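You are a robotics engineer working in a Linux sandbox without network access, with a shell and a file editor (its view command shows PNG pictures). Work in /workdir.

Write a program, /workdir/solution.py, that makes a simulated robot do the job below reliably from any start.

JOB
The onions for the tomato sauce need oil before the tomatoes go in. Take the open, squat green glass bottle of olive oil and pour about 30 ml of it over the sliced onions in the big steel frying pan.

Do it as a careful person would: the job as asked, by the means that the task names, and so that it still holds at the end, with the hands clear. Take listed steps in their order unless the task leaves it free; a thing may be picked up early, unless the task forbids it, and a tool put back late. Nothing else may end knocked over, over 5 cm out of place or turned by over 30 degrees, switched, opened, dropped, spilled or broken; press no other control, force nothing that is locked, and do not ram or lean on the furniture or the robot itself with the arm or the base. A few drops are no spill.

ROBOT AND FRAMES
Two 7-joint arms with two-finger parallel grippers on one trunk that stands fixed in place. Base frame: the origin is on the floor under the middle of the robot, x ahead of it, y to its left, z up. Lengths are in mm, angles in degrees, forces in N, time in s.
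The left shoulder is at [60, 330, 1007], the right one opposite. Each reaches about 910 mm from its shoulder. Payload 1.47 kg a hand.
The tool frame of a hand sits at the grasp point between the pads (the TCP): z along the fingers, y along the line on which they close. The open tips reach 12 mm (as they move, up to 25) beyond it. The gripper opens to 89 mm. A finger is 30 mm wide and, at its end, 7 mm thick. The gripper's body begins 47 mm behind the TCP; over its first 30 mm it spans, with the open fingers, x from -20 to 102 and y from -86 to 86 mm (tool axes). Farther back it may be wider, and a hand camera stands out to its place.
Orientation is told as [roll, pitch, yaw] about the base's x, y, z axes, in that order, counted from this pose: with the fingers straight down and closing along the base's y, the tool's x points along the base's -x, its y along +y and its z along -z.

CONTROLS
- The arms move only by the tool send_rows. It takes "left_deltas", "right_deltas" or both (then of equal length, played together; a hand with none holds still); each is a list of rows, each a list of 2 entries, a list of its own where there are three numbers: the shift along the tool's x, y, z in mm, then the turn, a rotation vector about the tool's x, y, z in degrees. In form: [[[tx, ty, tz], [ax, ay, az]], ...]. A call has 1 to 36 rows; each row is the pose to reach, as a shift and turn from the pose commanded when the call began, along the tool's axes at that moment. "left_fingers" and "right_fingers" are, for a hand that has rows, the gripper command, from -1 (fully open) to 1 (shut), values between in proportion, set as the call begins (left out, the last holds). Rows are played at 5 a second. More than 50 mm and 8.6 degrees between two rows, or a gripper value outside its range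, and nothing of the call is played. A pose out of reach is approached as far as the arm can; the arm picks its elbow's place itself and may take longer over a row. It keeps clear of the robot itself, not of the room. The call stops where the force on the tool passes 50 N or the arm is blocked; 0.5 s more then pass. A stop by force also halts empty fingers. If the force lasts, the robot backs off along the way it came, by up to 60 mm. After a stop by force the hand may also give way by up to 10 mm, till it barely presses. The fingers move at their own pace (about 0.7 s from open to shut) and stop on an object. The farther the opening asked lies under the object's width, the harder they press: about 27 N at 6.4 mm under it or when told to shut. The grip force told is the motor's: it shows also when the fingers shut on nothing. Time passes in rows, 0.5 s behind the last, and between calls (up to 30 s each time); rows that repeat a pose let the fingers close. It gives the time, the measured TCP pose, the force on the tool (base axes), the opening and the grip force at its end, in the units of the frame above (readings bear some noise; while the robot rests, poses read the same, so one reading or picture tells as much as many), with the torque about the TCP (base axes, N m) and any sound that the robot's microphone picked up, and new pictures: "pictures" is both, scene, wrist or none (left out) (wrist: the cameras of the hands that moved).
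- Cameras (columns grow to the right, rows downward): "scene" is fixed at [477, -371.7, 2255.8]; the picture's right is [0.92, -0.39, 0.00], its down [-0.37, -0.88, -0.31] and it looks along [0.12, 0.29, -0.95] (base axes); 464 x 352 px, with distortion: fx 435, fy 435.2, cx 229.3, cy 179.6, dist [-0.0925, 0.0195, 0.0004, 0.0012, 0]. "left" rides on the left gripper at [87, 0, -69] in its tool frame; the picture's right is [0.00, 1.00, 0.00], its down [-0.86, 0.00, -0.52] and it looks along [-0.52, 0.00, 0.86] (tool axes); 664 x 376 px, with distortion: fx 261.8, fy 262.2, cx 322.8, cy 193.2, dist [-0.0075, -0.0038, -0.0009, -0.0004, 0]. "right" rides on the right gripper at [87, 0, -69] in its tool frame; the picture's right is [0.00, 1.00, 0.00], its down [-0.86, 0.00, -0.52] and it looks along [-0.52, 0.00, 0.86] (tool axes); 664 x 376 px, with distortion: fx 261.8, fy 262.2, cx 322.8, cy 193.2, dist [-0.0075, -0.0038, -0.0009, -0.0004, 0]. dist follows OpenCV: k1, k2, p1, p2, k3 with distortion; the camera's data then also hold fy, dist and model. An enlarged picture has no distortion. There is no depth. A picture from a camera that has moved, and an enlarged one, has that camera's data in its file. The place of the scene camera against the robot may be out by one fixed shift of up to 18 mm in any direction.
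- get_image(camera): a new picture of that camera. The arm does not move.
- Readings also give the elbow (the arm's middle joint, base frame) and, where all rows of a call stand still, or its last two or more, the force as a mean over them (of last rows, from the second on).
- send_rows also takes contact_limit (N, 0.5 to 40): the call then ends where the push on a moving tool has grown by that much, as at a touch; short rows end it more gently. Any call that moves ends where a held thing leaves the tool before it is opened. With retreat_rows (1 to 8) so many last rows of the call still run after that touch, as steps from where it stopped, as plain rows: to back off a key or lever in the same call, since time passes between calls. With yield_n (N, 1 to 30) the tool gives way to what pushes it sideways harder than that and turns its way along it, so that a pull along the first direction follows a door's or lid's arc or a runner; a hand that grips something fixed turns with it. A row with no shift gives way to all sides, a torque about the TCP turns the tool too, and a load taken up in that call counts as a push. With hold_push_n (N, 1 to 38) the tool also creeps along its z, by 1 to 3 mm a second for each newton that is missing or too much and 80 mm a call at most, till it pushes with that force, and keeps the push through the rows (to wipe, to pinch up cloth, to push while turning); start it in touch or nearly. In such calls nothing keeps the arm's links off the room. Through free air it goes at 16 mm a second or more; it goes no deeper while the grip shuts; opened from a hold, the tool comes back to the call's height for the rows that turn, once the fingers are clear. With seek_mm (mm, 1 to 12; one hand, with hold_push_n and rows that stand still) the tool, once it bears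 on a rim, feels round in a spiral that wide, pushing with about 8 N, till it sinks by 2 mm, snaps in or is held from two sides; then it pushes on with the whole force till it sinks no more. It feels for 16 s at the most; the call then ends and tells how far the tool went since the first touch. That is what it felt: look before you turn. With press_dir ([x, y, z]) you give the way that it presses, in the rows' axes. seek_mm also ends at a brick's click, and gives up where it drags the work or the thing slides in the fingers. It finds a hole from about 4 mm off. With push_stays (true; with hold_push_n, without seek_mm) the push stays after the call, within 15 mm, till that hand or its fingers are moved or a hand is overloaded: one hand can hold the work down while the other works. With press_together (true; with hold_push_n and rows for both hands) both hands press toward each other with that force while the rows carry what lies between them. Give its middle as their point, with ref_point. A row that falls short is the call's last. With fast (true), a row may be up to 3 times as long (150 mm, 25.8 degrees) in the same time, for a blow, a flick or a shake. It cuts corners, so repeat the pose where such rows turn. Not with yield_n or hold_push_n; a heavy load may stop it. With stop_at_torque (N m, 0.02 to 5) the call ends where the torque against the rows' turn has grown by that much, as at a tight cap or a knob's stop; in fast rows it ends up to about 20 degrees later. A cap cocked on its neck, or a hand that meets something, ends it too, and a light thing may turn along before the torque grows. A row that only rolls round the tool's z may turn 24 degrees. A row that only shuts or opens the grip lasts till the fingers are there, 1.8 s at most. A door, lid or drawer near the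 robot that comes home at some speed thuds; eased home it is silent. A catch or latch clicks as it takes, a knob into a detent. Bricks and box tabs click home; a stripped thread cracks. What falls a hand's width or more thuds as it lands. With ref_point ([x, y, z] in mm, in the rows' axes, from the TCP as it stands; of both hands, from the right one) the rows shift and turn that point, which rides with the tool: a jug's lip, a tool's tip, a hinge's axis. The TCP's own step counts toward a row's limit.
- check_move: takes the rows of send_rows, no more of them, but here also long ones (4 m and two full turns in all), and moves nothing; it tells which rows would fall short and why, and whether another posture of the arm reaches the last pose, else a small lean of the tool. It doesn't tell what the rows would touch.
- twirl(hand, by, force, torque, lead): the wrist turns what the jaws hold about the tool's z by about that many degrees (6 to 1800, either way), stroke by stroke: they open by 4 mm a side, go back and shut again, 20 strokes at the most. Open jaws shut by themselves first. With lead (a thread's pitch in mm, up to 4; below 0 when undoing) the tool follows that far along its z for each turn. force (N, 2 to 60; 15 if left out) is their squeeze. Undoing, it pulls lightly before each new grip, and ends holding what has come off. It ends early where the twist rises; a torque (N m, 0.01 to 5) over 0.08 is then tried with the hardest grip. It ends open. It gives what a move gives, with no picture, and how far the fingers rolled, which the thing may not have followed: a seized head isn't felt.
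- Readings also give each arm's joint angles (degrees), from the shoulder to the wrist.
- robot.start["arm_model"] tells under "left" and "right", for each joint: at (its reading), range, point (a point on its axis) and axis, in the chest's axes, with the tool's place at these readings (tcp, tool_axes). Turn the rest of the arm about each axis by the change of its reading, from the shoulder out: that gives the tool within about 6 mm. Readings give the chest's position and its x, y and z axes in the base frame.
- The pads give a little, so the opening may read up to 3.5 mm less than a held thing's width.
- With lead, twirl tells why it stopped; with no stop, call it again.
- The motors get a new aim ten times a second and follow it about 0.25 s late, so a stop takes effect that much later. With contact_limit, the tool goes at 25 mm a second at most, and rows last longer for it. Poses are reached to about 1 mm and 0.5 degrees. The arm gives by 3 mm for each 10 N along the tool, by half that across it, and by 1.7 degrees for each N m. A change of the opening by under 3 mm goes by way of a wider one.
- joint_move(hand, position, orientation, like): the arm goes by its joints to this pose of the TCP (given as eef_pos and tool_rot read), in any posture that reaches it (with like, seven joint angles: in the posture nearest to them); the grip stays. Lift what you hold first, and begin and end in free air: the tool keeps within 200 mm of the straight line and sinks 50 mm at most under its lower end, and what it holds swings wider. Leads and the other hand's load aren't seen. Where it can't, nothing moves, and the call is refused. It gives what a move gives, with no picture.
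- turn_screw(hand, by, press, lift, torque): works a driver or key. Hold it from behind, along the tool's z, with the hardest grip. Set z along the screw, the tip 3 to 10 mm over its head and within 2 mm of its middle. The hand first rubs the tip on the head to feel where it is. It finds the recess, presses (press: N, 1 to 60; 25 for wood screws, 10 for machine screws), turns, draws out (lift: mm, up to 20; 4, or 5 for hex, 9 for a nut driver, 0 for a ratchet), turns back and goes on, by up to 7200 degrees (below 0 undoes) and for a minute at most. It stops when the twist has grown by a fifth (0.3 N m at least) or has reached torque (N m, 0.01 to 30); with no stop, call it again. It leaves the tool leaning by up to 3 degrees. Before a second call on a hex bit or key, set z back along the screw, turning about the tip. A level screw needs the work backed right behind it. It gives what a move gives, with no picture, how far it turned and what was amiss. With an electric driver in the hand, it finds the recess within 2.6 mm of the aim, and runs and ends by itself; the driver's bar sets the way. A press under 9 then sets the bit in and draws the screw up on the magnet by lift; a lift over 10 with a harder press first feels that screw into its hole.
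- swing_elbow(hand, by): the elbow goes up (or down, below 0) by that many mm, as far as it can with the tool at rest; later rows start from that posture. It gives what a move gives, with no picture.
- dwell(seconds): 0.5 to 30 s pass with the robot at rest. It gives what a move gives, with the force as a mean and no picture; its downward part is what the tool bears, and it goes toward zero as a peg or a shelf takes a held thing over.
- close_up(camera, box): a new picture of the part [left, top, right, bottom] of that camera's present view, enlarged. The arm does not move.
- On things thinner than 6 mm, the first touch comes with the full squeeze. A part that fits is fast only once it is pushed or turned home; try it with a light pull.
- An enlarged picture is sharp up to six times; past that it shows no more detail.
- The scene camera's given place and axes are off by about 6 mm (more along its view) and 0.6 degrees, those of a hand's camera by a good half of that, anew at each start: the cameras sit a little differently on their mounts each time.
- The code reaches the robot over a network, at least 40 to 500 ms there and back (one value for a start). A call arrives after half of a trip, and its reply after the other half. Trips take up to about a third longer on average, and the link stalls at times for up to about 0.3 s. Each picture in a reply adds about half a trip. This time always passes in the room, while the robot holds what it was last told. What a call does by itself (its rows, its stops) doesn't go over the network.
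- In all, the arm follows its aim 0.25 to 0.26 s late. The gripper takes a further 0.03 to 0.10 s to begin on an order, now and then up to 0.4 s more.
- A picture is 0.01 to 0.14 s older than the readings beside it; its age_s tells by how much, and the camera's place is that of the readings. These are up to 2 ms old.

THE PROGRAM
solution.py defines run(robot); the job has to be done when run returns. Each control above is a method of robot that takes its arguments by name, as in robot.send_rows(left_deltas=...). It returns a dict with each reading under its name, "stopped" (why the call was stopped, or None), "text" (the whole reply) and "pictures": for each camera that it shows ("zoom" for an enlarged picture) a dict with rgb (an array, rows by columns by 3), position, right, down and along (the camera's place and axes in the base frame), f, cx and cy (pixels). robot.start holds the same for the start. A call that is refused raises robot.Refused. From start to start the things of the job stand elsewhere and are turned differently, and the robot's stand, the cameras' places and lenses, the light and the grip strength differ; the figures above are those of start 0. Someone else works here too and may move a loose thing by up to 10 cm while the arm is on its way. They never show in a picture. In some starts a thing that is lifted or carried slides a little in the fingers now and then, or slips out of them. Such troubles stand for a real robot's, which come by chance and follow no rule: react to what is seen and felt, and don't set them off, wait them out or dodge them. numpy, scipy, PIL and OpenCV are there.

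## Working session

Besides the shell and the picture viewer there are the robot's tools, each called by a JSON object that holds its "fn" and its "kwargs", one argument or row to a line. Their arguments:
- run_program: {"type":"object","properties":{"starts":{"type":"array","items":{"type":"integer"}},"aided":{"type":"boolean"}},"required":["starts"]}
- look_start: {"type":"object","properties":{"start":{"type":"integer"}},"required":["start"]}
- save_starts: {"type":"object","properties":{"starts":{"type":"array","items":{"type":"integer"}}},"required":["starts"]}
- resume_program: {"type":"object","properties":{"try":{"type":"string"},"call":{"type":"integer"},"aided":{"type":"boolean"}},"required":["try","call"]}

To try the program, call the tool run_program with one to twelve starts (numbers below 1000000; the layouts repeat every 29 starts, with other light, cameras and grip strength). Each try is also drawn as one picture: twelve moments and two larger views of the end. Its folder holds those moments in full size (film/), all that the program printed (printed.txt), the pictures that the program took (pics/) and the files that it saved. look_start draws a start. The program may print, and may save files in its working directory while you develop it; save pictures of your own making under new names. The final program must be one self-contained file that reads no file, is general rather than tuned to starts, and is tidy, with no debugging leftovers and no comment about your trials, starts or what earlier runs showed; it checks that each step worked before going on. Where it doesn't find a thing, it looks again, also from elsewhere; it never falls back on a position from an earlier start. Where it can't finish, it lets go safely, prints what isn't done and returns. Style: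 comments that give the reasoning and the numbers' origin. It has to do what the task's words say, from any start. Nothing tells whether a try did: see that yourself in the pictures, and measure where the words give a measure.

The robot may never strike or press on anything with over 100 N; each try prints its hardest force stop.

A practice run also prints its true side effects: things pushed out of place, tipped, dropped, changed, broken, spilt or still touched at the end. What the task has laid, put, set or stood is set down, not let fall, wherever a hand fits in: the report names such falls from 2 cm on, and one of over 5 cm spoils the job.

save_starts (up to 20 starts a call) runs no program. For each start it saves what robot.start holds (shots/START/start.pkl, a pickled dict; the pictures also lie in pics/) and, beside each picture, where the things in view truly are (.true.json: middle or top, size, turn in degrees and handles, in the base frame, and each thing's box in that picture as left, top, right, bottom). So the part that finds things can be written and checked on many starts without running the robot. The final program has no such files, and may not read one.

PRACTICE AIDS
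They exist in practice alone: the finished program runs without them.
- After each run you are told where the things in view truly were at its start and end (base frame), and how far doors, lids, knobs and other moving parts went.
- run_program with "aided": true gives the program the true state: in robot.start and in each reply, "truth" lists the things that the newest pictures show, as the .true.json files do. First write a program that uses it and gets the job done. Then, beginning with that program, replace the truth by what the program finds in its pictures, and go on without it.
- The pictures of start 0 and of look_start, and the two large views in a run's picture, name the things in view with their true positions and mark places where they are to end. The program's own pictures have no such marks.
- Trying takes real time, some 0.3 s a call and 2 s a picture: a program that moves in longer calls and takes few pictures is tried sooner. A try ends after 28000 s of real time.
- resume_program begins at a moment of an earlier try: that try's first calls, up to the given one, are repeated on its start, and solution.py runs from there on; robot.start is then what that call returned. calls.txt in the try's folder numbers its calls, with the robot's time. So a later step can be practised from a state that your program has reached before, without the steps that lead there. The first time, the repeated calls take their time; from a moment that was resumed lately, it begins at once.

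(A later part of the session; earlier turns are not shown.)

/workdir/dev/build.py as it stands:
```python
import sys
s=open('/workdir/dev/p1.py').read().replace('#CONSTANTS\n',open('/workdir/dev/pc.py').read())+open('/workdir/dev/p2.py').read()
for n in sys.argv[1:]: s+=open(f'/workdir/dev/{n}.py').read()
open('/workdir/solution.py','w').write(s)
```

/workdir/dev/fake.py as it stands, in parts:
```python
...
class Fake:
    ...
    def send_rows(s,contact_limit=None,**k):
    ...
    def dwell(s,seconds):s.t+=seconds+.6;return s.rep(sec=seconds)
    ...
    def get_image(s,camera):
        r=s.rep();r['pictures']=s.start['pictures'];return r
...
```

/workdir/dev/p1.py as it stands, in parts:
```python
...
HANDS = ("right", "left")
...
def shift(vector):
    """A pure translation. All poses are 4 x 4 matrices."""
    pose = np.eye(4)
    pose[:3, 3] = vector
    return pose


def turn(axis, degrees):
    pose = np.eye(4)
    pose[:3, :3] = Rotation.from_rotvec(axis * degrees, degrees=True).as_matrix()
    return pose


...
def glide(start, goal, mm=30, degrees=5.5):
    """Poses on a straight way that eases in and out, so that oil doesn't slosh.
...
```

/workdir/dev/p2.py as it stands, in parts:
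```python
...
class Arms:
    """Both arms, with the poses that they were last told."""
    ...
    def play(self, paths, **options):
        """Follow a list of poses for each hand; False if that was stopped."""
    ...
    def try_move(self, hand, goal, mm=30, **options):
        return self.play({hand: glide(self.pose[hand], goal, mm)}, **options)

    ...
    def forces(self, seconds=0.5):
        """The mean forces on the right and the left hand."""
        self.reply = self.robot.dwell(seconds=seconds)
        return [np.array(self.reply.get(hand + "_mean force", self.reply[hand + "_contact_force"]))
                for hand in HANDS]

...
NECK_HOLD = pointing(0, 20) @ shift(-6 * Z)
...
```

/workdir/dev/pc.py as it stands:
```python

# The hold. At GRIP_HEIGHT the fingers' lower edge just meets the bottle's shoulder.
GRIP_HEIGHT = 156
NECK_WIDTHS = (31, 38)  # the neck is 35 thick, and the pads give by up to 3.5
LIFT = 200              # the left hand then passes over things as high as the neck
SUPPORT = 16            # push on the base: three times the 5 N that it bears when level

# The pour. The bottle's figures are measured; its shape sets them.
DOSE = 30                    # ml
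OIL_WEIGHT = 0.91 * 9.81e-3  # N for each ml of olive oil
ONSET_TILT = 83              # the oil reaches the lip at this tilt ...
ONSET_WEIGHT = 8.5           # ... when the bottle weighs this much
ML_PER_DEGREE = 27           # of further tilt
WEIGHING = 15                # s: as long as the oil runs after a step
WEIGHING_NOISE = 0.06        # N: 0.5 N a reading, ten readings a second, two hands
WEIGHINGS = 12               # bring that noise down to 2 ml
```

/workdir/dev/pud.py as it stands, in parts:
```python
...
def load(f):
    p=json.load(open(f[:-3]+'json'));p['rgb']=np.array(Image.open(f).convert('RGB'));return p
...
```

View /workdir/dev/m.png

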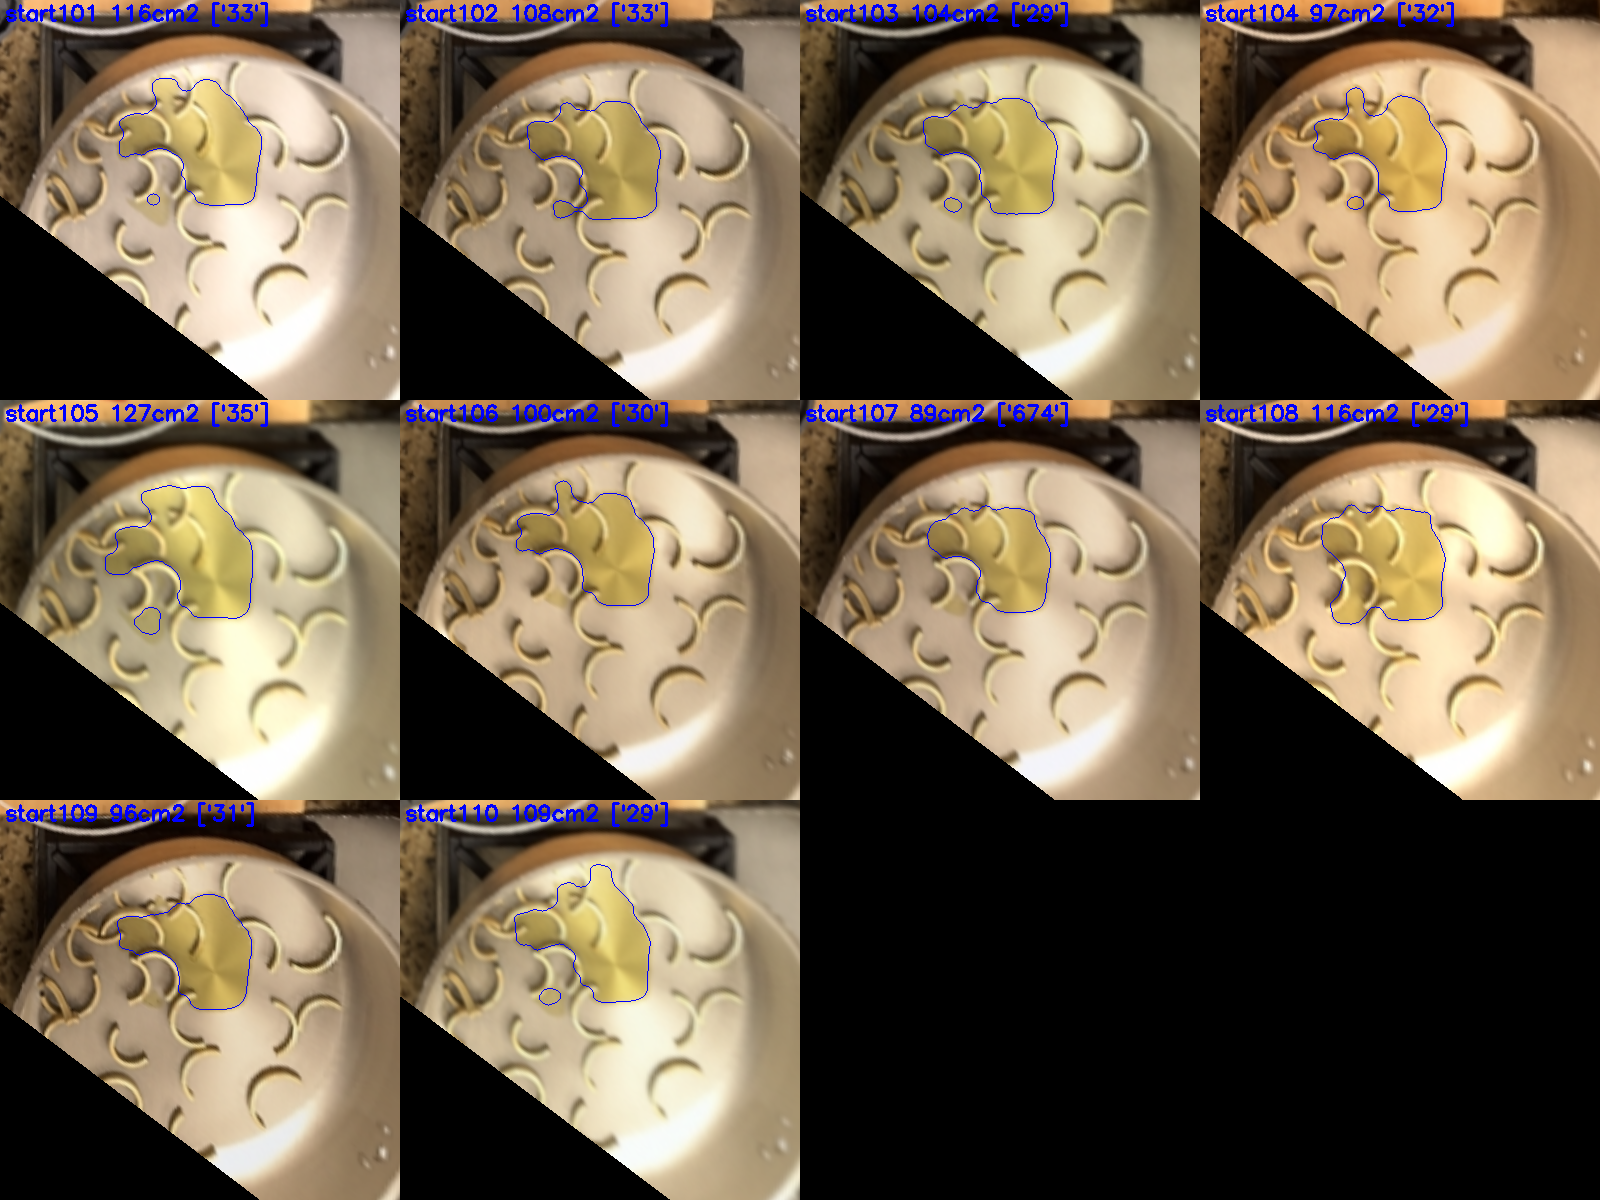

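View /workdir/runs/015_start107/film.png

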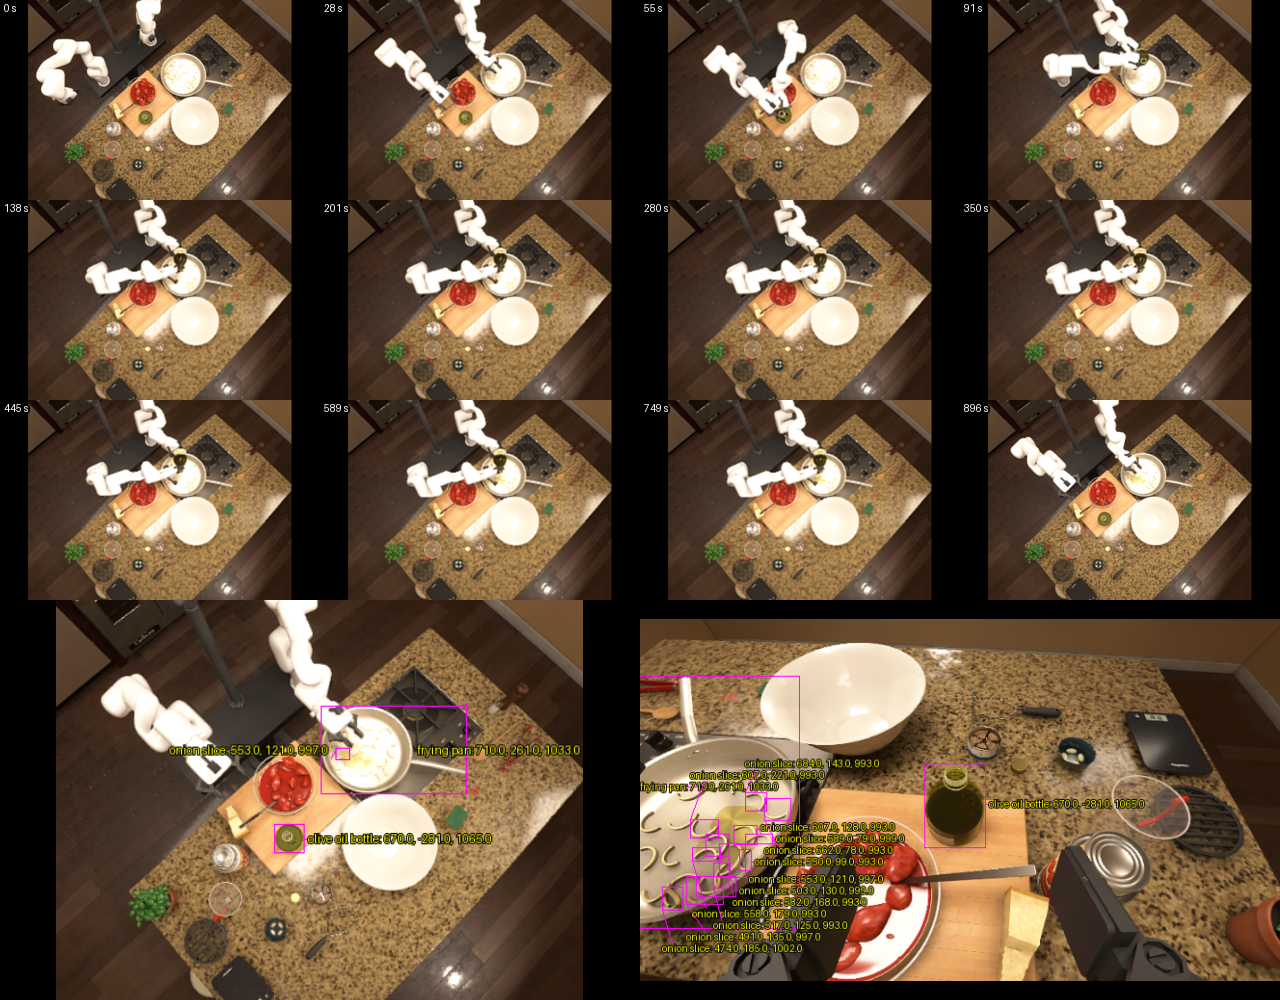

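```bash
cd /workdir/dev; cat > e4.py <<'E'


def run(robot):
    arms=Arms(robot)
    def pr(tag,L):
        print(tag,L['time'],*[f"{h[0]} {L[h+'_eef_pos']} m{L.get(h+'_mean force')} c{L[h+'_contact_force']} t{L[h+'_torque']} w{L[h+'_width']}" for h in HANDS],L['stopped'])
    pr('start',robot.start)
    for s in (15,15,15,15,15,15,.5,.5):pr('dwell',robot.dwell(seconds=s))
    for c in ('left','right'):robot.get_image(camera=c)
    z=[[[0,0,0],[0,0,0]]]*3
    pr('rows',robot.send_rows(left_deltas=z,right_deltas=z))
    pr('dwell',robot.dwell(seconds=5))
    F=arms.pose['right']@inv(NECK_HOLD)
    arms.try_move('left',shift(F[:3,2])@arms.pose['left']);pr('push',arms.reply)
    pr('dwell',robot.dwell(seconds=5))
E
python build.py e4; grep -n -B3 -A4 "left the tool" ../runs/012_start2/log.txt | cut -c1-260 | head -40
```

```text
80-79 put_bac/_t tNone
81-80 put_bac/_t tNone
82-81 put_bac/_t/tilt_to/carry t219.9 w35.5 R[595.5,162.4,1197.8] F[2.0,-1.0,-6.1] T0.45 L[461.3,271.5,1170.1] F[-2.4,1.6,-2.3] T0.07 cmd57.8 tilt74 rel[-2.7,-0.7,-70.8] | qr[-9,26,63,91,64,10,-12] ql[37,-33,-4,128,-51,72,10] g28.2
83:   STOP stopped in row 3 (left hand): the held thing left the tool; the commanded pose is now the measured one
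84-82 ac/_t/tilt_to/carry/tighten/forces t221.0 w35.5 R[595.5,162.3,1198.1] F[2.2,-1.5,-6.0] T0.45 e[0,-0,0] L[461.3,271.4,1169.2] F[-2.4,1.8,-2.4] T0.05 e[0,-0,-1] W8.34 ml0.0 cmd57.8 tilt73 rel[-2.5,-1.8,-71.2] | qr[-8,26,63,91,64,10,-11] ql[37,-33,-4,128,-5
85-83 put_bac/_t/tilt_to/carry/tighten t222.2 w35.5 R[597.1,160.9,1198.2] F[3.5,-2.7,-5.6] T0.38 L[463.4,270.3,1169.8] F[-3.6,3.2,-2.6] T0.11 cmd57.8 tilt74 rel[-3.7,-1.0,-71.0] | qr[-9,26,63,91,64,10,-11] ql[37,-32,-4,128,-50,72,11] g27.8
86-84 ac/_t/tilt_to/carry/tighten/forces t223.3 w35.5 R[597.1,161.0,1198.2] F[3.5,-2.8,-5.4] T0.40 e[2,-1,0] L[463.3,270.4,1169.8] F[-3.5,2.6,-2.5] T0.09 e[-0,1,-1] W7.98 ml0.0 cmd57.8 tilt74 rel[-3.8,-1.1,-70.9] | qr[-9,26,63,91,64,10,-11] ql[37,-32,-4,128,-5
87-85 put_bac/_t/tilt_to/carry/tighten t224.4 w35.5 R[598.8,159.5,1198.9] F[4.8,-3.7,-5.1] T0.27 L[465.0,269.2,1170.7] F[-4.3,4.0,-2.8] T0.13 cmd57.8 tilt74 rel[-3.2,-1.9,-71.2] | qr[-9,26,63,91,64,10,-11] ql[37,-32,-4,127,-50,72,11] g28.0
```

{"fn": "resume_program", "kwargs": {
  "try": "015_start107",
  "call": 107
}}

```text
start 107: the program ran to its end; ended at 782 s after 14 calls; force stops 0; side effects: oil bottle tipped; picture: runs/016_start107/film.png
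truly, at the start (base frame, mm): olive oil bottle middle [668.0, -268.0, 1065.0], turned 175.0 degrees; frying pan middle [710.0, 261.0, 1033.0], turned 32.0 degrees; peeled tomato middle [449.0, -75.0, 1051.0]; onion slice middle [474.0, 185.0, 1002.0], turned -130.0 degrees; onion slice middle [491.0, 135.0, 997.0], turned -128.0 degrees; onion slice middle [504.0, 130.0, 999.0], turned 179.0 degrees; onion slice middle [479.0, 226.0, 997.0], turned -158.0 degrees; tuna can middle [564.0, -507.0, 1103.0], turned 152.0 degrees; onion slice middle [496.0, 195.0, 993.0], turned 61.0 degrees; onion slice middle [517.0, 125.0, 993.0], turned 134.0 degrees; peeled tomato middle [447.0, -97.0, 1024.0]; peeled tomato middle [501.0, -66.0, 1038.0]; parmesan chunk middle [467.0, -396.0, 1013.0], turned 166.0 degrees; onion slice middle [550.0, 99.0, 993.0], turned 128.0 degrees; onion slice middle [553.0, 121.0, 997.0], turned -85.0 degrees; peeled tomato middle [423.0, -146.0, 1025.0]
truly, at the end (base frame, mm): olive oil bottle middle [542.0, 218.0, 1150.0], turned -133.0 degrees; frying pan middle [710.0, 261.0, 1033.0], turned 32.0 degrees; onion slice middle [479.0, 226.0, 997.0], turned -158.0 degrees; onion slice middle [582.0, 168.0, 993.0], turned -37.0 degrees; onion slice middle [558.0, 179.0, 993.0], turned 11.0 degrees; onion slice middle [607.0, 221.0, 993.0], turned 163.0 degrees; onion slice middle [474.0, 185.0, 1002.0], turned -130.0 degrees; onion slice middle [545.0, 292.0, 993.0], turned -42.0 degrees; onion slice middle [496.0, 195.0, 993.0], turned 61.0 degrees; onion slice middle [544.0, 248.0, 993.0], turned 137.0 degrees; onion slice middle [684.0, 143.0, 993.0], turned -21.0 degrees; onion slice middle [618.0, 268.0, 993.0], turned -138.0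 degrees; onion slice middle [702.0, 230.0, 993.0], turned 11.0 degrees; onion slice middle [738.0, 213.0, 993.0], turned -100.0 degrees; onion slice middle [608.0, 339.0, 993.0], turned 137.0 degrees; onion slice middle [688.0, 294.0, 993.0], turned -146.0 degrees
5, -0.36] w45.4 None
dwell 686.1 r [591.8, 167.6, 1159.0] m[13.7, -7.04, -2.42] c[14.1, -6.6, -1.8] t[-0.21, -0.05, -0.23] w35.7 l [460.0, 278.8, 1151.5] m[-13.68, 6.95, -0.02] c[-14.2, 6.9, 0.0] t[0.23, 0.11, -0.34] w45.4 None
dwell 701.8 r [591.8, 167.6, 1159.0] m[13.61, -6.97, -2.38] c[13.8, -7.2, -2.8] t[-0.2, -0.11, -0.25] w35.7 l [460.0, 278.8, 1151.5] m[-13.64, 7.0, 0.04] c[-13.2, 7.4, 0.6] t[0.26, 0.2, -0.35] w45.4 None
dwell 717.5 r [591.8, 167.6, 1159.0] m[13.66, -7.03, -2.39] c[13.4, -7.7, -1.9] t[-0.21, -0.09, -0.24] w35.7 l [460.0, 278.8, 1151.5] m[-13.69, 6.95, 0.02] c[-14.0, 7.7, -0.7] t[0.28, 0.19, -0.33] w45.4 None
dwell 733.3 r [591.8, 167.6, 1159.0] m[13.61, -6.92, -2.41] c[14.4, -6.9, -2.2] t[-0.2, -0.11, -0.26] w35.7 l [460.0, 278.8, 1151.5] m[-13.67, 6.95, -0.01] c[-13.8, 7.3, -0.7] t[0.3, 0.14, -0.3] w45.4 None
dwell 749.0 r [591.8, 167.6, 1159.0] m[13.63, -7.05, -2.47] c[13.2, -7.1, -3.1] t[-0.21, -0.09, -0.27] w35.7 l [460.0, 278.8, 1151.5] m[-13.69, 7.05, 0.01] c[-14.2, 6.1, 0.7] t[0.23, 0.19, -0.35] w45.4 None
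dwell 764.7 r [591.8, 167.6, 1159.0] m[13.68, -6.93, -2.48] c[13.6, -7.3, -2.8] t[-0.19, -0.1, -0.23] w35.7 l [460.0, 278.8, 1151.5] m[-13.65, 7.01, 0.01] c[-13.5, 7.0, 0.5] t[0.23, 0.12, -0.37] w45.4 None
dwell 766.0 r [591.8, 167.6, 1159.0] m[13.82, -6.91, -2.37] c[12.7, -7.2, -2.2] t[-0.18, -0.12, -0.21] w35.7 l [460.0, 278.8, 1151.5] m[-13.76, 7.0, -0.04] c[-14.2, 7.6, 0.5] t[0.18, 0.16, -0.34] w45.4 None
dwell 767.2 r [591.8, 167.6, 1159.0] m[13.55, -7.02, -2.6] c[14.4, -7.3, -3.0] t[-0.24, -0.08, -0.23] w35.7 l [460.0, 278.8, 1151.5] m[-13.66, 6.86, -0.02] c[-13.0, 7.2, -0.1] t[0.25, 0.2, -0.34] w45.4 None
rows 769.4 r [591.8, 167.7, 1159.0] m[13.51, -7.26, -2.37] c[13.3, -7.8, -2.6] t[-0.21, -0.13, -0.21] w35.7 l [460.0, 278.8, 1151.5] m[-13.91, 6.77, 0.05] c[-13.2, 7.5, -0.1] t[0.22, 0.17, -0.34] w45.4 None
dwell 775.1 r [591.8, 167.6, 1159.0] m[13.74, -7.03, -2.53] c[13.4, -7.6, -3.2] t[-0.19, -0.11, -0.24] w35.7 l [460.0, 278.8, 1151.5] m[-13.74, 7.04, -0.11] c[-14.3, 6.8, -0.1] t[0.24, 0.18, -0.33] w45.4 None
push 776.5 r [592.7, 166.8, 1159.1] m[13.92, -7.35, -2.3] c[14.6, -8.8, -2.4] t[-0.22, -0.08, -0.24] w35.7 l [460.7, 278.3, 1151.7] m[-14.31, 7.83, -0.12] c[-14.1, 7.6, 0.1] t[0.28, 0.12, -0.4] w45.4 None
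dwell 782.2 r [592.7, 166.8, 1159.1] m[14.39, -7.58, -2.34] c[14.0, -8.0, -2.4] t[-0.2, -0.06, -0.23] w35.7 l [460.7, 278.3, 1151.7] m[-14.21, 7.62, 0.0] c[-14.2, 7.8, -0.3] t[0.26, 0.18, -0.33] w45.4 None
```

```bash
cd /workdir/runs; head -2 016_start107/printed.txt; for d in 012_start0 012_start2; do echo $d; grep -n " W" $d/log.txt | grep -v " W8\.\| W7\.[6-9]\| W9\.[0-2]" | cut -c1-250 | head; done; echo; cat 013_start*/log.txt | grep " W" | grep -v " W8\.\| W7\.[5-9]\| W9\.[0-5]" | cut -c1-230; grep pour 013_start5/log.txt | tail -3 | cut -c1-260; ls 016_start107/pics
```

```text
start 670.3 r [591.8, 167.6, 1159.0] m[13.68, -6.96, -2.41] c[14.4, -6.4, -1.6] t[-0.22, -0.06, -0.25] w35.7 l [460.0, 278.8, 1151.5] m[-13.67, 7.02, -0.05] c[-13.8, 7.0, 0.1] t[0.23, 0.15, -0.36] w45.4 None
dwell 686.1 r [591.8, 167.6, 1159.0] m[13.7, -7.04, -2.42] c[14.1, -6.6, -1.8] t[-0.21, -0.05, -0.23] w35.7 l [460.0, 278.8, 1151.5] m[-13.68, 6.95, -0.02] c[-14.2, 6.9, 0.0] t[0.23, 0.11, -0.34] w45.4 None
012_start0
48:46 put_bac/load/forces t87.2 w34.3 R[663.3,-317.8,1142.7] F[0.7,1.1,-6.1] T0.04 e[0,-0,0] L[623.0,-151.3,1145.0] F[-0.2,0.0,0.2] T0.04 e[0,0,-1] W5.87 ml0.0 cmd0.0 tilt1 rel[-1.9,0.5,-74.6] | qr[6,-5,-5,133,-0,-18,-0] ql[9,23,38,94,-156,26,145] g2
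012_start2
79:78 ur/_t/tilt_to/carry/tighten/forces t218.5 w35.5 R[593.6,164.0,1197.4] F[11.5,-6.1,-0.5] T0.19 e[12,-11,2] L[460.7,270.2,1167.3] F[-11.3,6.2,-2.1] T0.46 e[-4,4,-0] W2.57 ml0.0 cmd77.0 tilt77 rel[-3.2,0.5,-71.0] | qr[-10,27,65,91,67,9,-14] ql[37,

172 put_bac/set_dow/load/forces t515.0 w34.2 R[662.1,-318.5,1141.6] F[0.6,-0.0,-6.3] T0.04 e[0,0,0] L[628.4,-144.3,1141.3] F[0.2,0.1,0.1] T0.06 e[0,0,-1] W6.21 ml30.1 cmd0.0 tilt0 rel[-1.5,-0.6,-74.5] | qr[3,-5,-2,133,2,-18,-2] ql
174 put_bac/set_dow/load/forces t517.2 w34.2 R[662.4,-318.6,1141.5] F[0.7,-0.9,-2.3] T0.10 e[0,-0,1] L[628.3,-144.3,1141.3] F[-0.1,0.3,-0.0] T0.03 e[0,0,-1] W2.35 ml30.1 cmd0.0 tilt0 rel[-0.6,-0.5,-74.4] | qr[4,-5,-2,133,1,-17,-1]
176 put_bac/set_dow/load/forces t519.5 w34.2 R[662.1,-318.5,1141.6] F[2.3,-1.5,2.0] T0.06 e[0,0,3] L[628.3,-144.3,1141.4] F[-0.1,0.0,0.1] T0.01 e[0,0,-1] W-2.09 ml30.1 cmd0.0 tilt0 rel[-1.6,-0.6,-74.5] | qr[3,-5,-2,133,2,-18,-2] q
143 put_bac/set_dow/load/forces t469.5 w33.4 R[663.7,-267.4,1149.1] F[0.6,1.2,-3.9] T0.07 e[0,0,0] L[618.1,-110.1,1142.9] F[0.0,-0.1,0.0] T0.01 e[1,2,0] W3.85 ml37.0 cmd0.0 tilt0 rel[-9.1,0.9,-82.1] | qr[4,-5,2,131,1,-16,-0] ql[30
145 put_bac/set_dow/load/forces t471.8 w33.4 R[663.6,-267.7,1149.1] F[1.1,2.0,-1.1] T0.09 e[-0,-0,2] L[617.9,-110.0,1143.0] F[-0.3,-0.4,-0.1] T0.01 e[1,2,1] W1.18 ml37.0 cmd0.0 tilt0 rel[-9.1,0.1,-82.1] | qr[5,-5,1,131,0,-16,-0] q
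165 put_bac/set_dow/load/forces t572.2 w34.3 R[663.5,-319.0,1136.5] F[0.2,0.1,-7.3] T0.01 e[0,-0,0] L[623.0,-152.0,1140.2] F[-0.0,-0.2,-0.2] T0.05 e[-0,-0,-0] W7.49 ml29.8 cmd0.0 tilt2 rel[-8.5,0.0,-68.4] | qr[36,-5,-30,132,18,-20
167 put_bac/set_dow/load/forces t574.5 w34.3 R[663.6,-319.6,1136.3] F[1.3,0.6,-2.3] T0.15 e[0,-1,2] L[623.0,-151.9,1140.3] F[-0.1,0.3,0.0] T0.02 e[-0,-0,-0] W2.29 ml29.8 cmd0.0 tilt1 rel[-8.6,-0.6,-68.2] | qr[36,-5,-30,133,17,-20,
169 put_bac/set_dow/load/forces t576.7 w34.3 R[663.6,-319.3,1136.3] F[2.9,0.3,1.8] T0.07 e[0,-0,3] L[622.9,-151.9,1140.4] F[-0.1,-0.2,-0.0] T0.01 e[-0,-0,-0] W-1.81 ml29.8 cmd0.0 tilt1 rel[-8.7,0.2,-68.2] | qr[36,-5,-30,133,17,-20
146 put_bac/set_dow/load/forces t484.0 w35.0 R[717.1,-268.6,1135.5] F[1.0,-0.4,-3.9] T0.15 e[-0,0,-0] L[660.0,-106.2,1139.5] F[0.0,-0.1,-0.0] T0.03 e[-0,-1,-1] W3.87 ml30.1 cmd0.0 tilt3 rel[-13.2,-1.7,-66.4] | qr[11,6,-6,121,-2,-1
148 put_bac/set_dow/load/forces t486.6 w35.0 R[717.2,-269.2,1135.8] F[1.9,0.2,-1.0] T0.22 e[-0,-0,2] L[660.0,-106.2,1139.6] F[0.1,-0.2,-0.0] T0.01 e[-0,-1,-1] W0.98 ml30.1 cmd0.0 tilt3 rel[-14.2,-1.2,-66.7] | qr[10,6,-6,121,-2,-17
145 put_bac/set_dow/load/forces t525.4 w35.2 R[663.9,-268.6,1136.7] F[0.5,-0.7,-4.2] T0.06 e[0,-0,0] L[615.9,-112.5,1143.0] F[0.2,-0.2,0.0] T0.04 e[-0,-0,-0] W4.23 ml41.4 cmd0.0 tilt0 rel[-5.5,-0.6,-69.6] | qr[30,-4,-22,132,10,-19
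147 put_bac/set_dow/load/forces t528.3 w35.2 R[663.5,-268.8,1136.7] F[1.1,-1.2,-1.7] T0.14 e[-0,-0,2] L[615.8,-112.5,1143.0] F[0.3,-0.2,0.4] T0.03 e[-1,-0,-0] W1.37 ml41.4 cmd0.0 tilt0 rel[-5.2,-0.5,-69.6] | qr[30,-4,-22,132,10,-1
161 put_bac/set_dow/load/forces t540.6 w35.5 R[713.5,-268.0,1137.8] F[0.2,-1.4,-3.7] T0.03 e[0,2,0] L[660.3,-105.4,1138.9] F[0.2,0.1,-0.0] T0.05 e[-1,-1,-2] W3.75 ml34.2 cmd0.0 tilt1 rel[-2.4,-1.1,-69.8] | qr[10,5,-4,122,2,-17,-1]
163 put_bac/set_dow/load/forces t542.9 w35.5 R[713.4,-268.6,1137.6] F[0.4,-1.7,-1.8] T0.05 e[-0,1,2] L[660.3,-105.3,1138.9] F[-0.0,0.2,0.0] T0.03 e[-1,-1,-2] W1.78 ml34.2 cmd0.0 tilt1 rel[-2.3,-0.8,-70.6] | qr[10,5,-4,122,1,-17,-0
161 put_bac/set_dow/load/forces t559.3 w35.2 R[662.2,-268.4,1136.8] F[0.6,-1.8,-3.3] T0.03 e[0,0,0] L[618.2,-111.5,1141.6] F[0.0,-0.1,0.2] T0.05 e[-0,1,-0] W3.12 ml32.0 cmd0.0 tilt1 rel[-5.0,-0.2,-69.8] | qr[3,-4,3,133,2,-19,-2] q
163 put_bac/set_dow/load/forces t562.0 w35.2 R[661.9,-268.2,1136.8] F[0.8,-2.3,-1.0] T0.07 e[-0,0,2] L[618.1,-111.5,1141.6] F[-0.1,0.1,-0.1] T0.02 e[-0,1,-0] W1.12 ml32.0 cmd0.0 tilt1 rel[-4.9,-0.5,-68.8] | qr[3,-4,3,133,2,-19,-2]
148 put_bac/set_dow/load/forces t494.6 w33.7 R[715.0,-269.6,1141.9] F[1.7,0.0,-3.7] T0.16 e[0,0,0] L[661.4,-104.1,1140.4] F[0.2,-0.1,0.1] T0.04 e[0,0,-1] W3.62 ml33.4 cmd0.0 tilt1 rel[-13.0,-0.4,-73.8] | qr[15,5,-10,121,-3,-16,3] 
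150 put_bac/set_dow/load/forces t497.1 w33.7 R[714.7,-269.1,1142.0] F[2.2,-0.8,-1.0] T0.06 e[-0,1,2] L[661.4,-104.2,1140.4] F[-0.3,0.1,0.1] T0.04 e[0,0,-1] W0.84 ml33.4 cmd0.0 tilt1 rel[-13.7,0.4,-73.9] | qr[15,5,-11,121,-2,-17,2]
123 pour/weigh_p/load/forces t460.9 w35.2 R[592.6,171.3,1157.8] F[10.5,-7.5,-3.7] T0.23 e[12,-9,-0] L[457.4,279.7,1150.4] F[-10.5,7.5,-4.4] T0.12 e[-4,5,-3] W8.10 ml2.7 cmd85.4 tilt84 rel[-3.0,-1.4,-71.4] | qr[-19,51,82,102,6,-8,32] ql[26,-31,3,129,-46,72,2] g
124 pour/weigh_p/load/forces t466.8 w35.2 R[592.6,171.3,1157.8] F[10.5,-7.5,-3.6] T0.20 e[12,-9,-0] L[457.4,279.7,1150.4] F[-10.4,7.5,-4.4] T0.10 e[-4,5,-3] W8.01 ml2.7 cmd85.4 tilt84 rel[-3.0,-1.4,-71.4] | qr[-19,51,82,102,6,-8,32] ql[26,-31,3,129,-46,72,2] g
125 pour/weigh_p/load/forces t472.7 w35.2 R[592.7,171.3,1157.8] F[10.5,-7.3,-3.7] T0.17 e[12,-9,-0] L[457.4,279.7,1150.4] F[-10.5,7.5,-4.4] T0.13 e[-4,5,-3] W8.10 ml2.7 cmd85.4 tilt84 rel[-3.0,-1.4,-71.5] | qr[-19,51,82,102,6,-8,32] ql[26,-31,3,129,-46,72,2] g
158_left.json
158_left.png
159_right.json
159_right.png
```

```bash
cd /workdir/dev; cat > e4.py <<'E'


def run(robot):
    arms=Arms(robot)
    def tilt(d,deg=1):
        F=arms.pose['right']@inv(NECK_HOLD);ax=np.cross(Z,F[:3,2]);ax/=norm(ax);c=F[:3,3]
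        M=[shift(c)@m@shift(-c) for m in glide(np.eye(4),turn(ax,d),15,deg)]
        arms.play({h:[m@arms.pose[h] for m in M] for h in HANDS});return arms.reply['stopped']
    for d in (-.1,-.2,-.3,-.5,-1,2.1,0):
        s=tilt(d);F=arms.forces(10);print(d,s,F[0],F[1],round(-sum(F)[2],2),arms.reply['right_eef_pos'],arms.reply['left_eef_pos'])
    tilt(-1)
    print(np.mean([arms.load(30) for _ in range(6)]))
E
python build.py e4; sed -n 74,84p ../runs/012_start2/log.txt | cut -c1-210
```

```text
73 pour/_t/tilt_to/carry/tighten t212.9 w35.5 R[592.3,164.6,1196.8] F[10.3,-5.3,-0.7] T0.20 L[459.4,271.0,1166.3] F[-10.1,5.3,-7.6] T0.43 cmd77.0 tilt77 rel[-3.3,0.1,-70.5] | qr[-10,27,65,91,67,9,-14] ql[37,-32
74 ur/_t/tilt_to/carry/tighten/forces t214.0 w35.5 R[592.3,164.6,1196.8] F[10.4,-5.2,-1.1] T0.17 e[10,-10,2] L[459.4,271.0,1166.3] F[-10.3,5.4,-7.5] T0.40 e[-4,4,-1] W8.66 ml0.0 cmd77.0 tilt77 rel[-3.3,0.1,-70.
75 pour/_t/tilt_to/carry/tighten t215.2 w35.5 R[592.7,164.3,1197.1] F[11.1,-6.2,-0.3] T0.16 L[459.8,270.6,1166.8] F[-10.8,5.8,-8.1] T0.42 cmd77.0 tilt77 rel[-3.4,0.8,-70.8] | qr[-10,27,65,91,67,9,-14] ql[37,-32
76 ur/_t/tilt_to/carry/tighten/forces t216.3 w35.5 R[592.7,164.3,1197.1] F[10.7,-5.7,-0.6] T0.19 e[11,-10,2] L[459.8,270.5,1166.8] F[-10.9,5.6,-7.9] T0.42 e[-4,4,-0] W8.49 ml0.0 cmd77.0 tilt77 rel[-3.4,0.8,-70.
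77 pour/_t/tilt_to/carry/tighten t217.4 w35.5 R[593.5,164.0,1197.4] F[11.8,-5.8,-0.3] T0.18 L[460.7,270.3,1167.3] F[-11.4,6.1,-5.0] T0.42 cmd77.0 tilt77 rel[-3.1,0.5,-70.9] | qr[-10,27,65,91,67,9,-14] ql[37,-32
78 ur/_t/tilt_to/carry/tighten/forces t218.5 w35.5 R[593.6,164.0,1197.4] F[11.5,-6.1,-0.5] T0.19 e[12,-11,2] L[460.7,270.2,1167.3] F[-11.3,6.2,-2.1] T0.46 e[-4,4,-0] W2.57 ml0.0 cmd77.0 tilt77 rel[-3.2,0.5,-71.
79 put_bac/_t tNone
80 put_bac/_t tNone
81 put_bac/_t/tilt_to/carry t219.9 w35.5 R[595.5,162.4,1197.8] F[2.0,-1.0,-6.1] T0.45 L[461.3,271.5,1170.1] F[-2.4,1.6,-2.3] T0.07 cmd57.8 tilt74 rel[-2.7,-0.7,-70.8] | qr[-9,26,63,91,64,10,-12] ql[37,-33,-4,12
   STOP stopped in row 3 (left hand): the held thing left the tool; the commanded pose is now the measured one
82 ac/_t/tilt_to/carry/tighten/forces t221.0 w35.5 R[595.5,162.3,1198.1] F[2.2,-1.5,-6.0] T0.45 e[0,-0,0] L[461.3,271.4,1169.2] F[-2.4,1.8,-2.4] T0.05 e[0,-0,-1] W8.34 ml0.0 cmd57.8 tilt73 rel[-2.5,-1.8,-71.2] 
```

{"fn": "resume_program", "kwargs": {
  "try": "015_start107",
  "call": 107
}}

```text
start 107: the program ran to its end; ended at 942 s after 21 calls; force stops 0; side effects: oil bottle tipped; picture: runs/017_start107/film.png
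truly, at the start (base frame, mm): olive oil bottle middle [668.0, -268.0, 1065.0], turned 175.0 degrees; frying pan middle [710.0, 261.0, 1033.0], turned 32.0 degrees; peeled tomato middle [449.0, -75.0, 1051.0]; onion slice middle [474.0, 185.0, 1002.0], turned -130.0 degrees; onion slice middle [491.0, 135.0, 997.0], turned -128.0 degrees; onion slice middle [504.0, 130.0, 999.0], turned 179.0 degrees; onion slice middle [479.0, 226.0, 997.0], turned -158.0 degrees; tuna can middle [564.0, -507.0, 1103.0], turned 152.0 degrees; onion slice middle [496.0, 195.0, 993.0], turned 61.0 degrees; onion slice middle [517.0, 125.0, 993.0], turned 134.0 degrees; peeled tomato middle [447.0, -97.0, 1024.0]; peeled tomato middle [501.0, -66.0, 1038.0]; parmesan chunk middle [467.0, -396.0, 1013.0], turned 166.0 degrees; onion slice middle [550.0, 99.0, 993.0], turned 128.0 degrees; onion slice middle [553.0, 121.0, 997.0], turned -85.0 degrees; peeled tomato middle [423.0, -146.0, 1025.0]
truly, at the end (base frame, mm): olive oil bottle middle [544.0, 216.0, 1140.0], turned -135.0 degrees; frying pan middle [710.0, 261.0, 1033.0], turned 32.0 degrees; onion slice middle [479.0, 226.0, 997.0], turned -158.0 degrees; onion slice middle [582.0, 168.0, 993.0], turned -37.0 degrees; onion slice middle [558.0, 179.0, 993.0], turned 11.0 degrees; onion slice middle [607.0, 128.0, 993.0], turned -7.0 degrees; onion slice middle [607.0, 221.0, 993.0], turned 163.0 degrees; onion slice middle [474.0, 185.0, 1002.0], turned -130.0 degrees; onion slice middle [545.0, 292.0, 993.0], turned -42.0 degrees; onion slice middle [496.0, 195.0, 993.0], turned 61.0 degrees; onion slice middle [544.0, 248.0, 993.0], turned 137.0 degrees; onion slice middle [684.0, 143.0, 993.0], turned -21.0 degrees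; onion slice middle [618.0, 268.0, 993.0], turned -138.0 degrees; onion slice middle [702.0, 230.0, 993.0], turned 11.0 degrees; onion slice middle [738.0, 213.0, 993.0], turned -100.0 degrees; onion slice middle [741.0, 149.0, 993.0], turned 35.0 degrees
-0.1 None [13.65 -7.   -2.51] [-13.62   7.04  -0.03] 2.54 [592.0, 167.4, 1158.6] [460.2, 278.5, 1151.0]
-0.2 None [13.73 -7.03 -2.68] [-1.365e+01  7.040e+00  1.000e-02] 2.67 [592.0, 167.4, 1158.6] [460.2, 278.6, 1151.0]
-0.3 None [12.94 -7.63 -2.65] [-12.85   7.59  -0.1 ] 2.75 [592.5, 167.7, 1157.5] [460.3, 279.2, 1149.6]
-0.5 stopped in row 3 (left hand): the held thing left the tool; the commanded pose is now the measured one [ 2.05 -1.8  -6.68] [-1.97  1.8  -1.63] 8.31 [594.7, 165.2, 1154.4] [460.2, 280.1, 1149.8]
-1 None [ 1.76 -2.22 -7.52] [-1.77  2.19 -0.78] 8.3 [594.6, 165.1, 1154.4] [459.9, 279.8, 1145.7]
2.1 None [ 2.73 -2.19 -7.61] [-2.64  2.15 -0.7 ] 8.31 [595.2, 164.6, 1154.6] [460.2, 279.3, 1152.1]
0 None [ 2.7  -2.27 -7.56] [-2.68  2.16 -0.76] 8.32 [595.2, 164.6, 1154.6] [460.2, 279.4, 1152.1]
8.246666666666666
```

```bash
cd /workdir/dev; python -c "
from PIL import Image;import numpy as np
Image.fromarray(np.hstack([np.array(Image.open('../runs/016_start107/pics/'+f).convert('RGB')) for f in ('158_left.png','159_right.png')])).save('m.png')"
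```

```text
(no output)
```

View /workdir/dev/m.png

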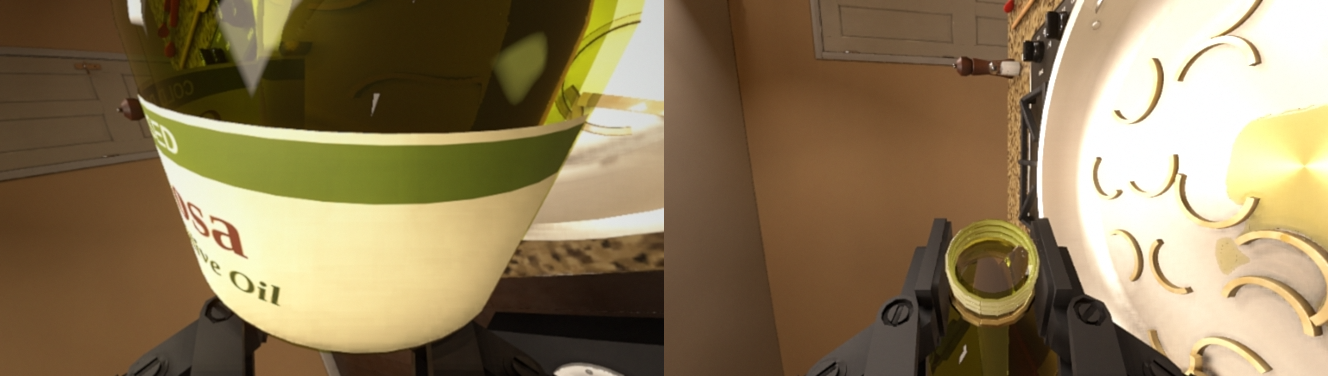

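```bash
cd /workdir/dev; cat > e4.py <<'E'


def run(robot):
    arms=Arms(robot)
    def tilt(d,deg=1,**k):
        F=arms.pose['right']@inv(NECK_HOLD);ax=np.cross(Z,F[:3,2]);ax/=norm(ax);c=F[:3,3]
        M=[shift(c)@m@shift(-c) for m in glide(np.eye(4),turn(ax,d),15,deg)]
        arms.play({h:[m@arms.pose[h] for m in M] for h in HANDS},**k);return arms.reply['stopped']
    for d,f in ((-.2,None),(0,0),(0,-.1),(0,0),(0,.1),(0,-.2),(0,-.4),(-1,None),(-3,None),(3,0),(0,.5),(0,1),(-2,None)):
        s=tilt(d,**({} if f is None else {'left_fingers':f}));F=arms.forces(4);L=arms.reply
        print(d,f,s and s[:40],F[1].round(1),round(-sum(F)[2],2),L['left_width'],L['left_grasp_force'],L['left_torque'])
E
python build.py e4; for d in ../runs/013_start*; do grep pour $d/log.txt | tail -1 | cut -c1-170; done
```

```text
150 pour/weigh_p/load/forces t467.1 w34.5 R[586.4,122.6,1157.1] F[12.0,-7.5,-3.4] T0.40 e[13,-14,-3] L[457.8,238.3,1149.7] F[-12.2,7.5,-4.7] T0.46 e[-3,5,-4] W8.13 ml-5.8
123 pour/weigh_p/load/forces t423.7 w35.4 R[590.9,169.9,1159.0] F[12.6,-6.5,-2.2] T0.22 e[14,-11,-1] L[458.1,279.6,1151.5] F[-12.7,6.6,-6.0] T0.51 e[-2,6,-3] W8.19 ml6.1 
143 pour/weigh_p/load/forces t523.9 w34.6 R[590.0,123.4,1159.2] F[10.8,-9.4,-3.9] T0.30 e[15,-11,-0] L[461.0,236.4,1151.9] F[-10.7,9.3,-4.1] T0.14 e[-2,5,-2] W8.05 ml24.5
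124 pour/weigh_p/load/forces t430.7 w34.8 R[644.7,172.8,1156.6] F[11.6,-7.8,-1.9] T0.30 e[17,-12,-4] L[514.3,282.8,1152.6] F[-11.7,7.8,-6.1] T0.37 e[-5,5,-2] W8.03 ml-5.5
125 pour/weigh_p/load/forces t472.7 w35.2 R[592.7,171.3,1157.8] F[10.5,-7.3,-3.7] T0.17 e[12,-9,-0] L[457.4,279.7,1150.4] F[-10.5,7.5,-4.4] T0.13 e[-4,5,-3] W8.10 ml2.7 c
141 pour/weigh_p/load/forces t495.0 w35.5 R[643.6,171.1,1156.9] F[11.0,-10.1,-3.6] T0.37 e[15,-13,-1] L[514.8,285.1,1150.4] F[-11.1,10.1,-4.7] T0.31 e[-4,7,-3] W8.23 ml3.
139 pour/weigh_p/load/forces t505.8 w35.8 R[581.0,174.4,1160.2] F[11.8,-6.6,-2.2] T0.22 e[12,-9,-2] L[447.1,281.0,1152.3] F[-11.8,6.5,-6.1] T0.38 e[-3,6,-2] W8.27 ml-13.0
126 pour/weigh_p/load/forces t443.4 w35.0 R[639.1,171.4,1158.3] F[11.2,-7.7,-1.3] T0.08 e[15,-13,-4] L[512.0,286.4,1149.7] F[-11.3,7.7,-6.9] T0.44 e[-1,8,-5] W8.21 ml5.5 
```

{"fn": "resume_program", "kwargs": {
  "try": "015_start107",
  "call": 107
}}

```text
start 107: the program ran to its end; ended at 753 s after 26 calls; force stops 0; side effects: oil bottle tipped; picture: runs/018_start107/film.png
truly, at the start (base frame, mm): olive oil bottle middle [668.0, -268.0, 1065.0], turned 175.0 degrees; frying pan middle [710.0, 261.0, 1033.0], turned 32.0 degrees; peeled tomato middle [449.0, -75.0, 1051.0]; onion slice middle [474.0, 185.0, 1002.0], turned -130.0 degrees; onion slice middle [491.0, 135.0, 997.0], turned -128.0 degrees; onion slice middle [504.0, 130.0, 999.0], turned 179.0 degrees; onion slice middle [479.0, 226.0, 997.0], turned -158.0 degrees; tuna can middle [564.0, -507.0, 1103.0], turned 152.0 degrees; onion slice middle [496.0, 195.0, 993.0], turned 61.0 degrees; onion slice middle [517.0, 125.0, 993.0], turned 134.0 degrees; peeled tomato middle [447.0, -97.0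, 1024.0]; peeled tomato middle [501.0, -66.0, 1038.0]; parmesan chunk middle [467.0, -396.0, 1013.0], turned 166.0 degrees; onion slice middle [550.0, 99.0, 993.0], turned 128.0 degrees; onion slice middle [553.0, 121.0, 997.0], turned -85.0 degrees; peeled tomato middle [423.0, -146.0, 1025.0]
truly, at the end (base frame, mm): olive oil bottle middle [545.0, 209.0, 1129.0], turned -133.0 degrees; frying pan middle [710.0, 261.0, 1033.0], turned 32.0 degrees; onion slice middle [479.0, 226.0, 997.0], turned -158.0 degrees; onion slice middle [582.0, 168.0, 993.0], turned -37.0 degrees; onion slice middle [558.0, 179.0, 993.0], turned 11.0 degrees; onion slice middle [607.0, 128.0, 993.0], turned -7.0 degrees; onion slice middle [553.0, 121.0, 997.0], turned -85.0 degrees; onion slice middle [474.0, 185.0, 1002.0], turned -130.0 degrees; onion slice middle [545.0, 292.0, 993.0], turned -42.0 degrees; onion slice middle [496.0, 195.0, 993.0], turned 61.0 degrees; onion slice middle [544.0, 248.0, 993.0], turned 137.0 degrees; onion slice middle [607.0, 221.0, 993.0], turned 163.0 degrees; onion slice middle [684.0, 143.0, 993.0], turned -21.0 degrees; onion slice middle [618.0, 268.0, 993.0], turned -138.0 degrees; onion slice middle [702.0, 230.0, 993.0], turned 11.0 degrees; onion slice middle [608.0, 339.0, 993.0], turned 137.0 degrees
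-0.2 None None [-13.6   7.1  -0. ] 2.51 45.4 2.3 [0.25, 0.18, -0.36]
0 0 None [-13.6   7.1   0. ] 2.71 45.4 2.8 [0.24, 0.12, -0.32]
0 -0.1 None [-12.6   8.   -5.2] 8.37 48.4 0.0 [0.18, 0.12, -0.21]
0 0 None [-13.4   7.3  -5.7] 8.33 45.3 3.2 [0.22, 0.1, -0.34]
0 0.1 stopped in row 1 (left hand): the held t [-2.1  1.6 -1.2] 8.25 40.2 0.1 [-0.04, 0.01, 0.01]
0 -0.2 None [-2.5  1.5 -2.4] 8.27 52.8 0.1 [0.01, -0.04, 0.06]
0 -0.4 None [-2.3  1.7 -2.3] 8.16 62.2 0.1 [-0.08, -0.01, 0.07]
-1 None None [-2.1  2.4 -1.7] 8.19 62.5 0.1 [-0.07, 0.03, 0.09]
-3 None None [-2.3  2.2 -1.7] 8.23 62.5 0.0 [-0.06, 0.01, 0.13]
3 0 None [-2.8  4.1  0.2] 8.1 44.6 0.6 [-0.07, -0.05, 0.12]
0 0.5 None [-4.2  4.8  0.5] 8.1 23.0 0.9 [-0.02, 0.0, 0.13]
0 1 None [-5.4  5.7 -0. ] 8.24 0.0 14.9 [-0.01, 0.02, 0.03]
-2 None None [-5.   5.1  0.1] 7.48 0.0 15.0 [0.02, 0.02, 0.12]
```

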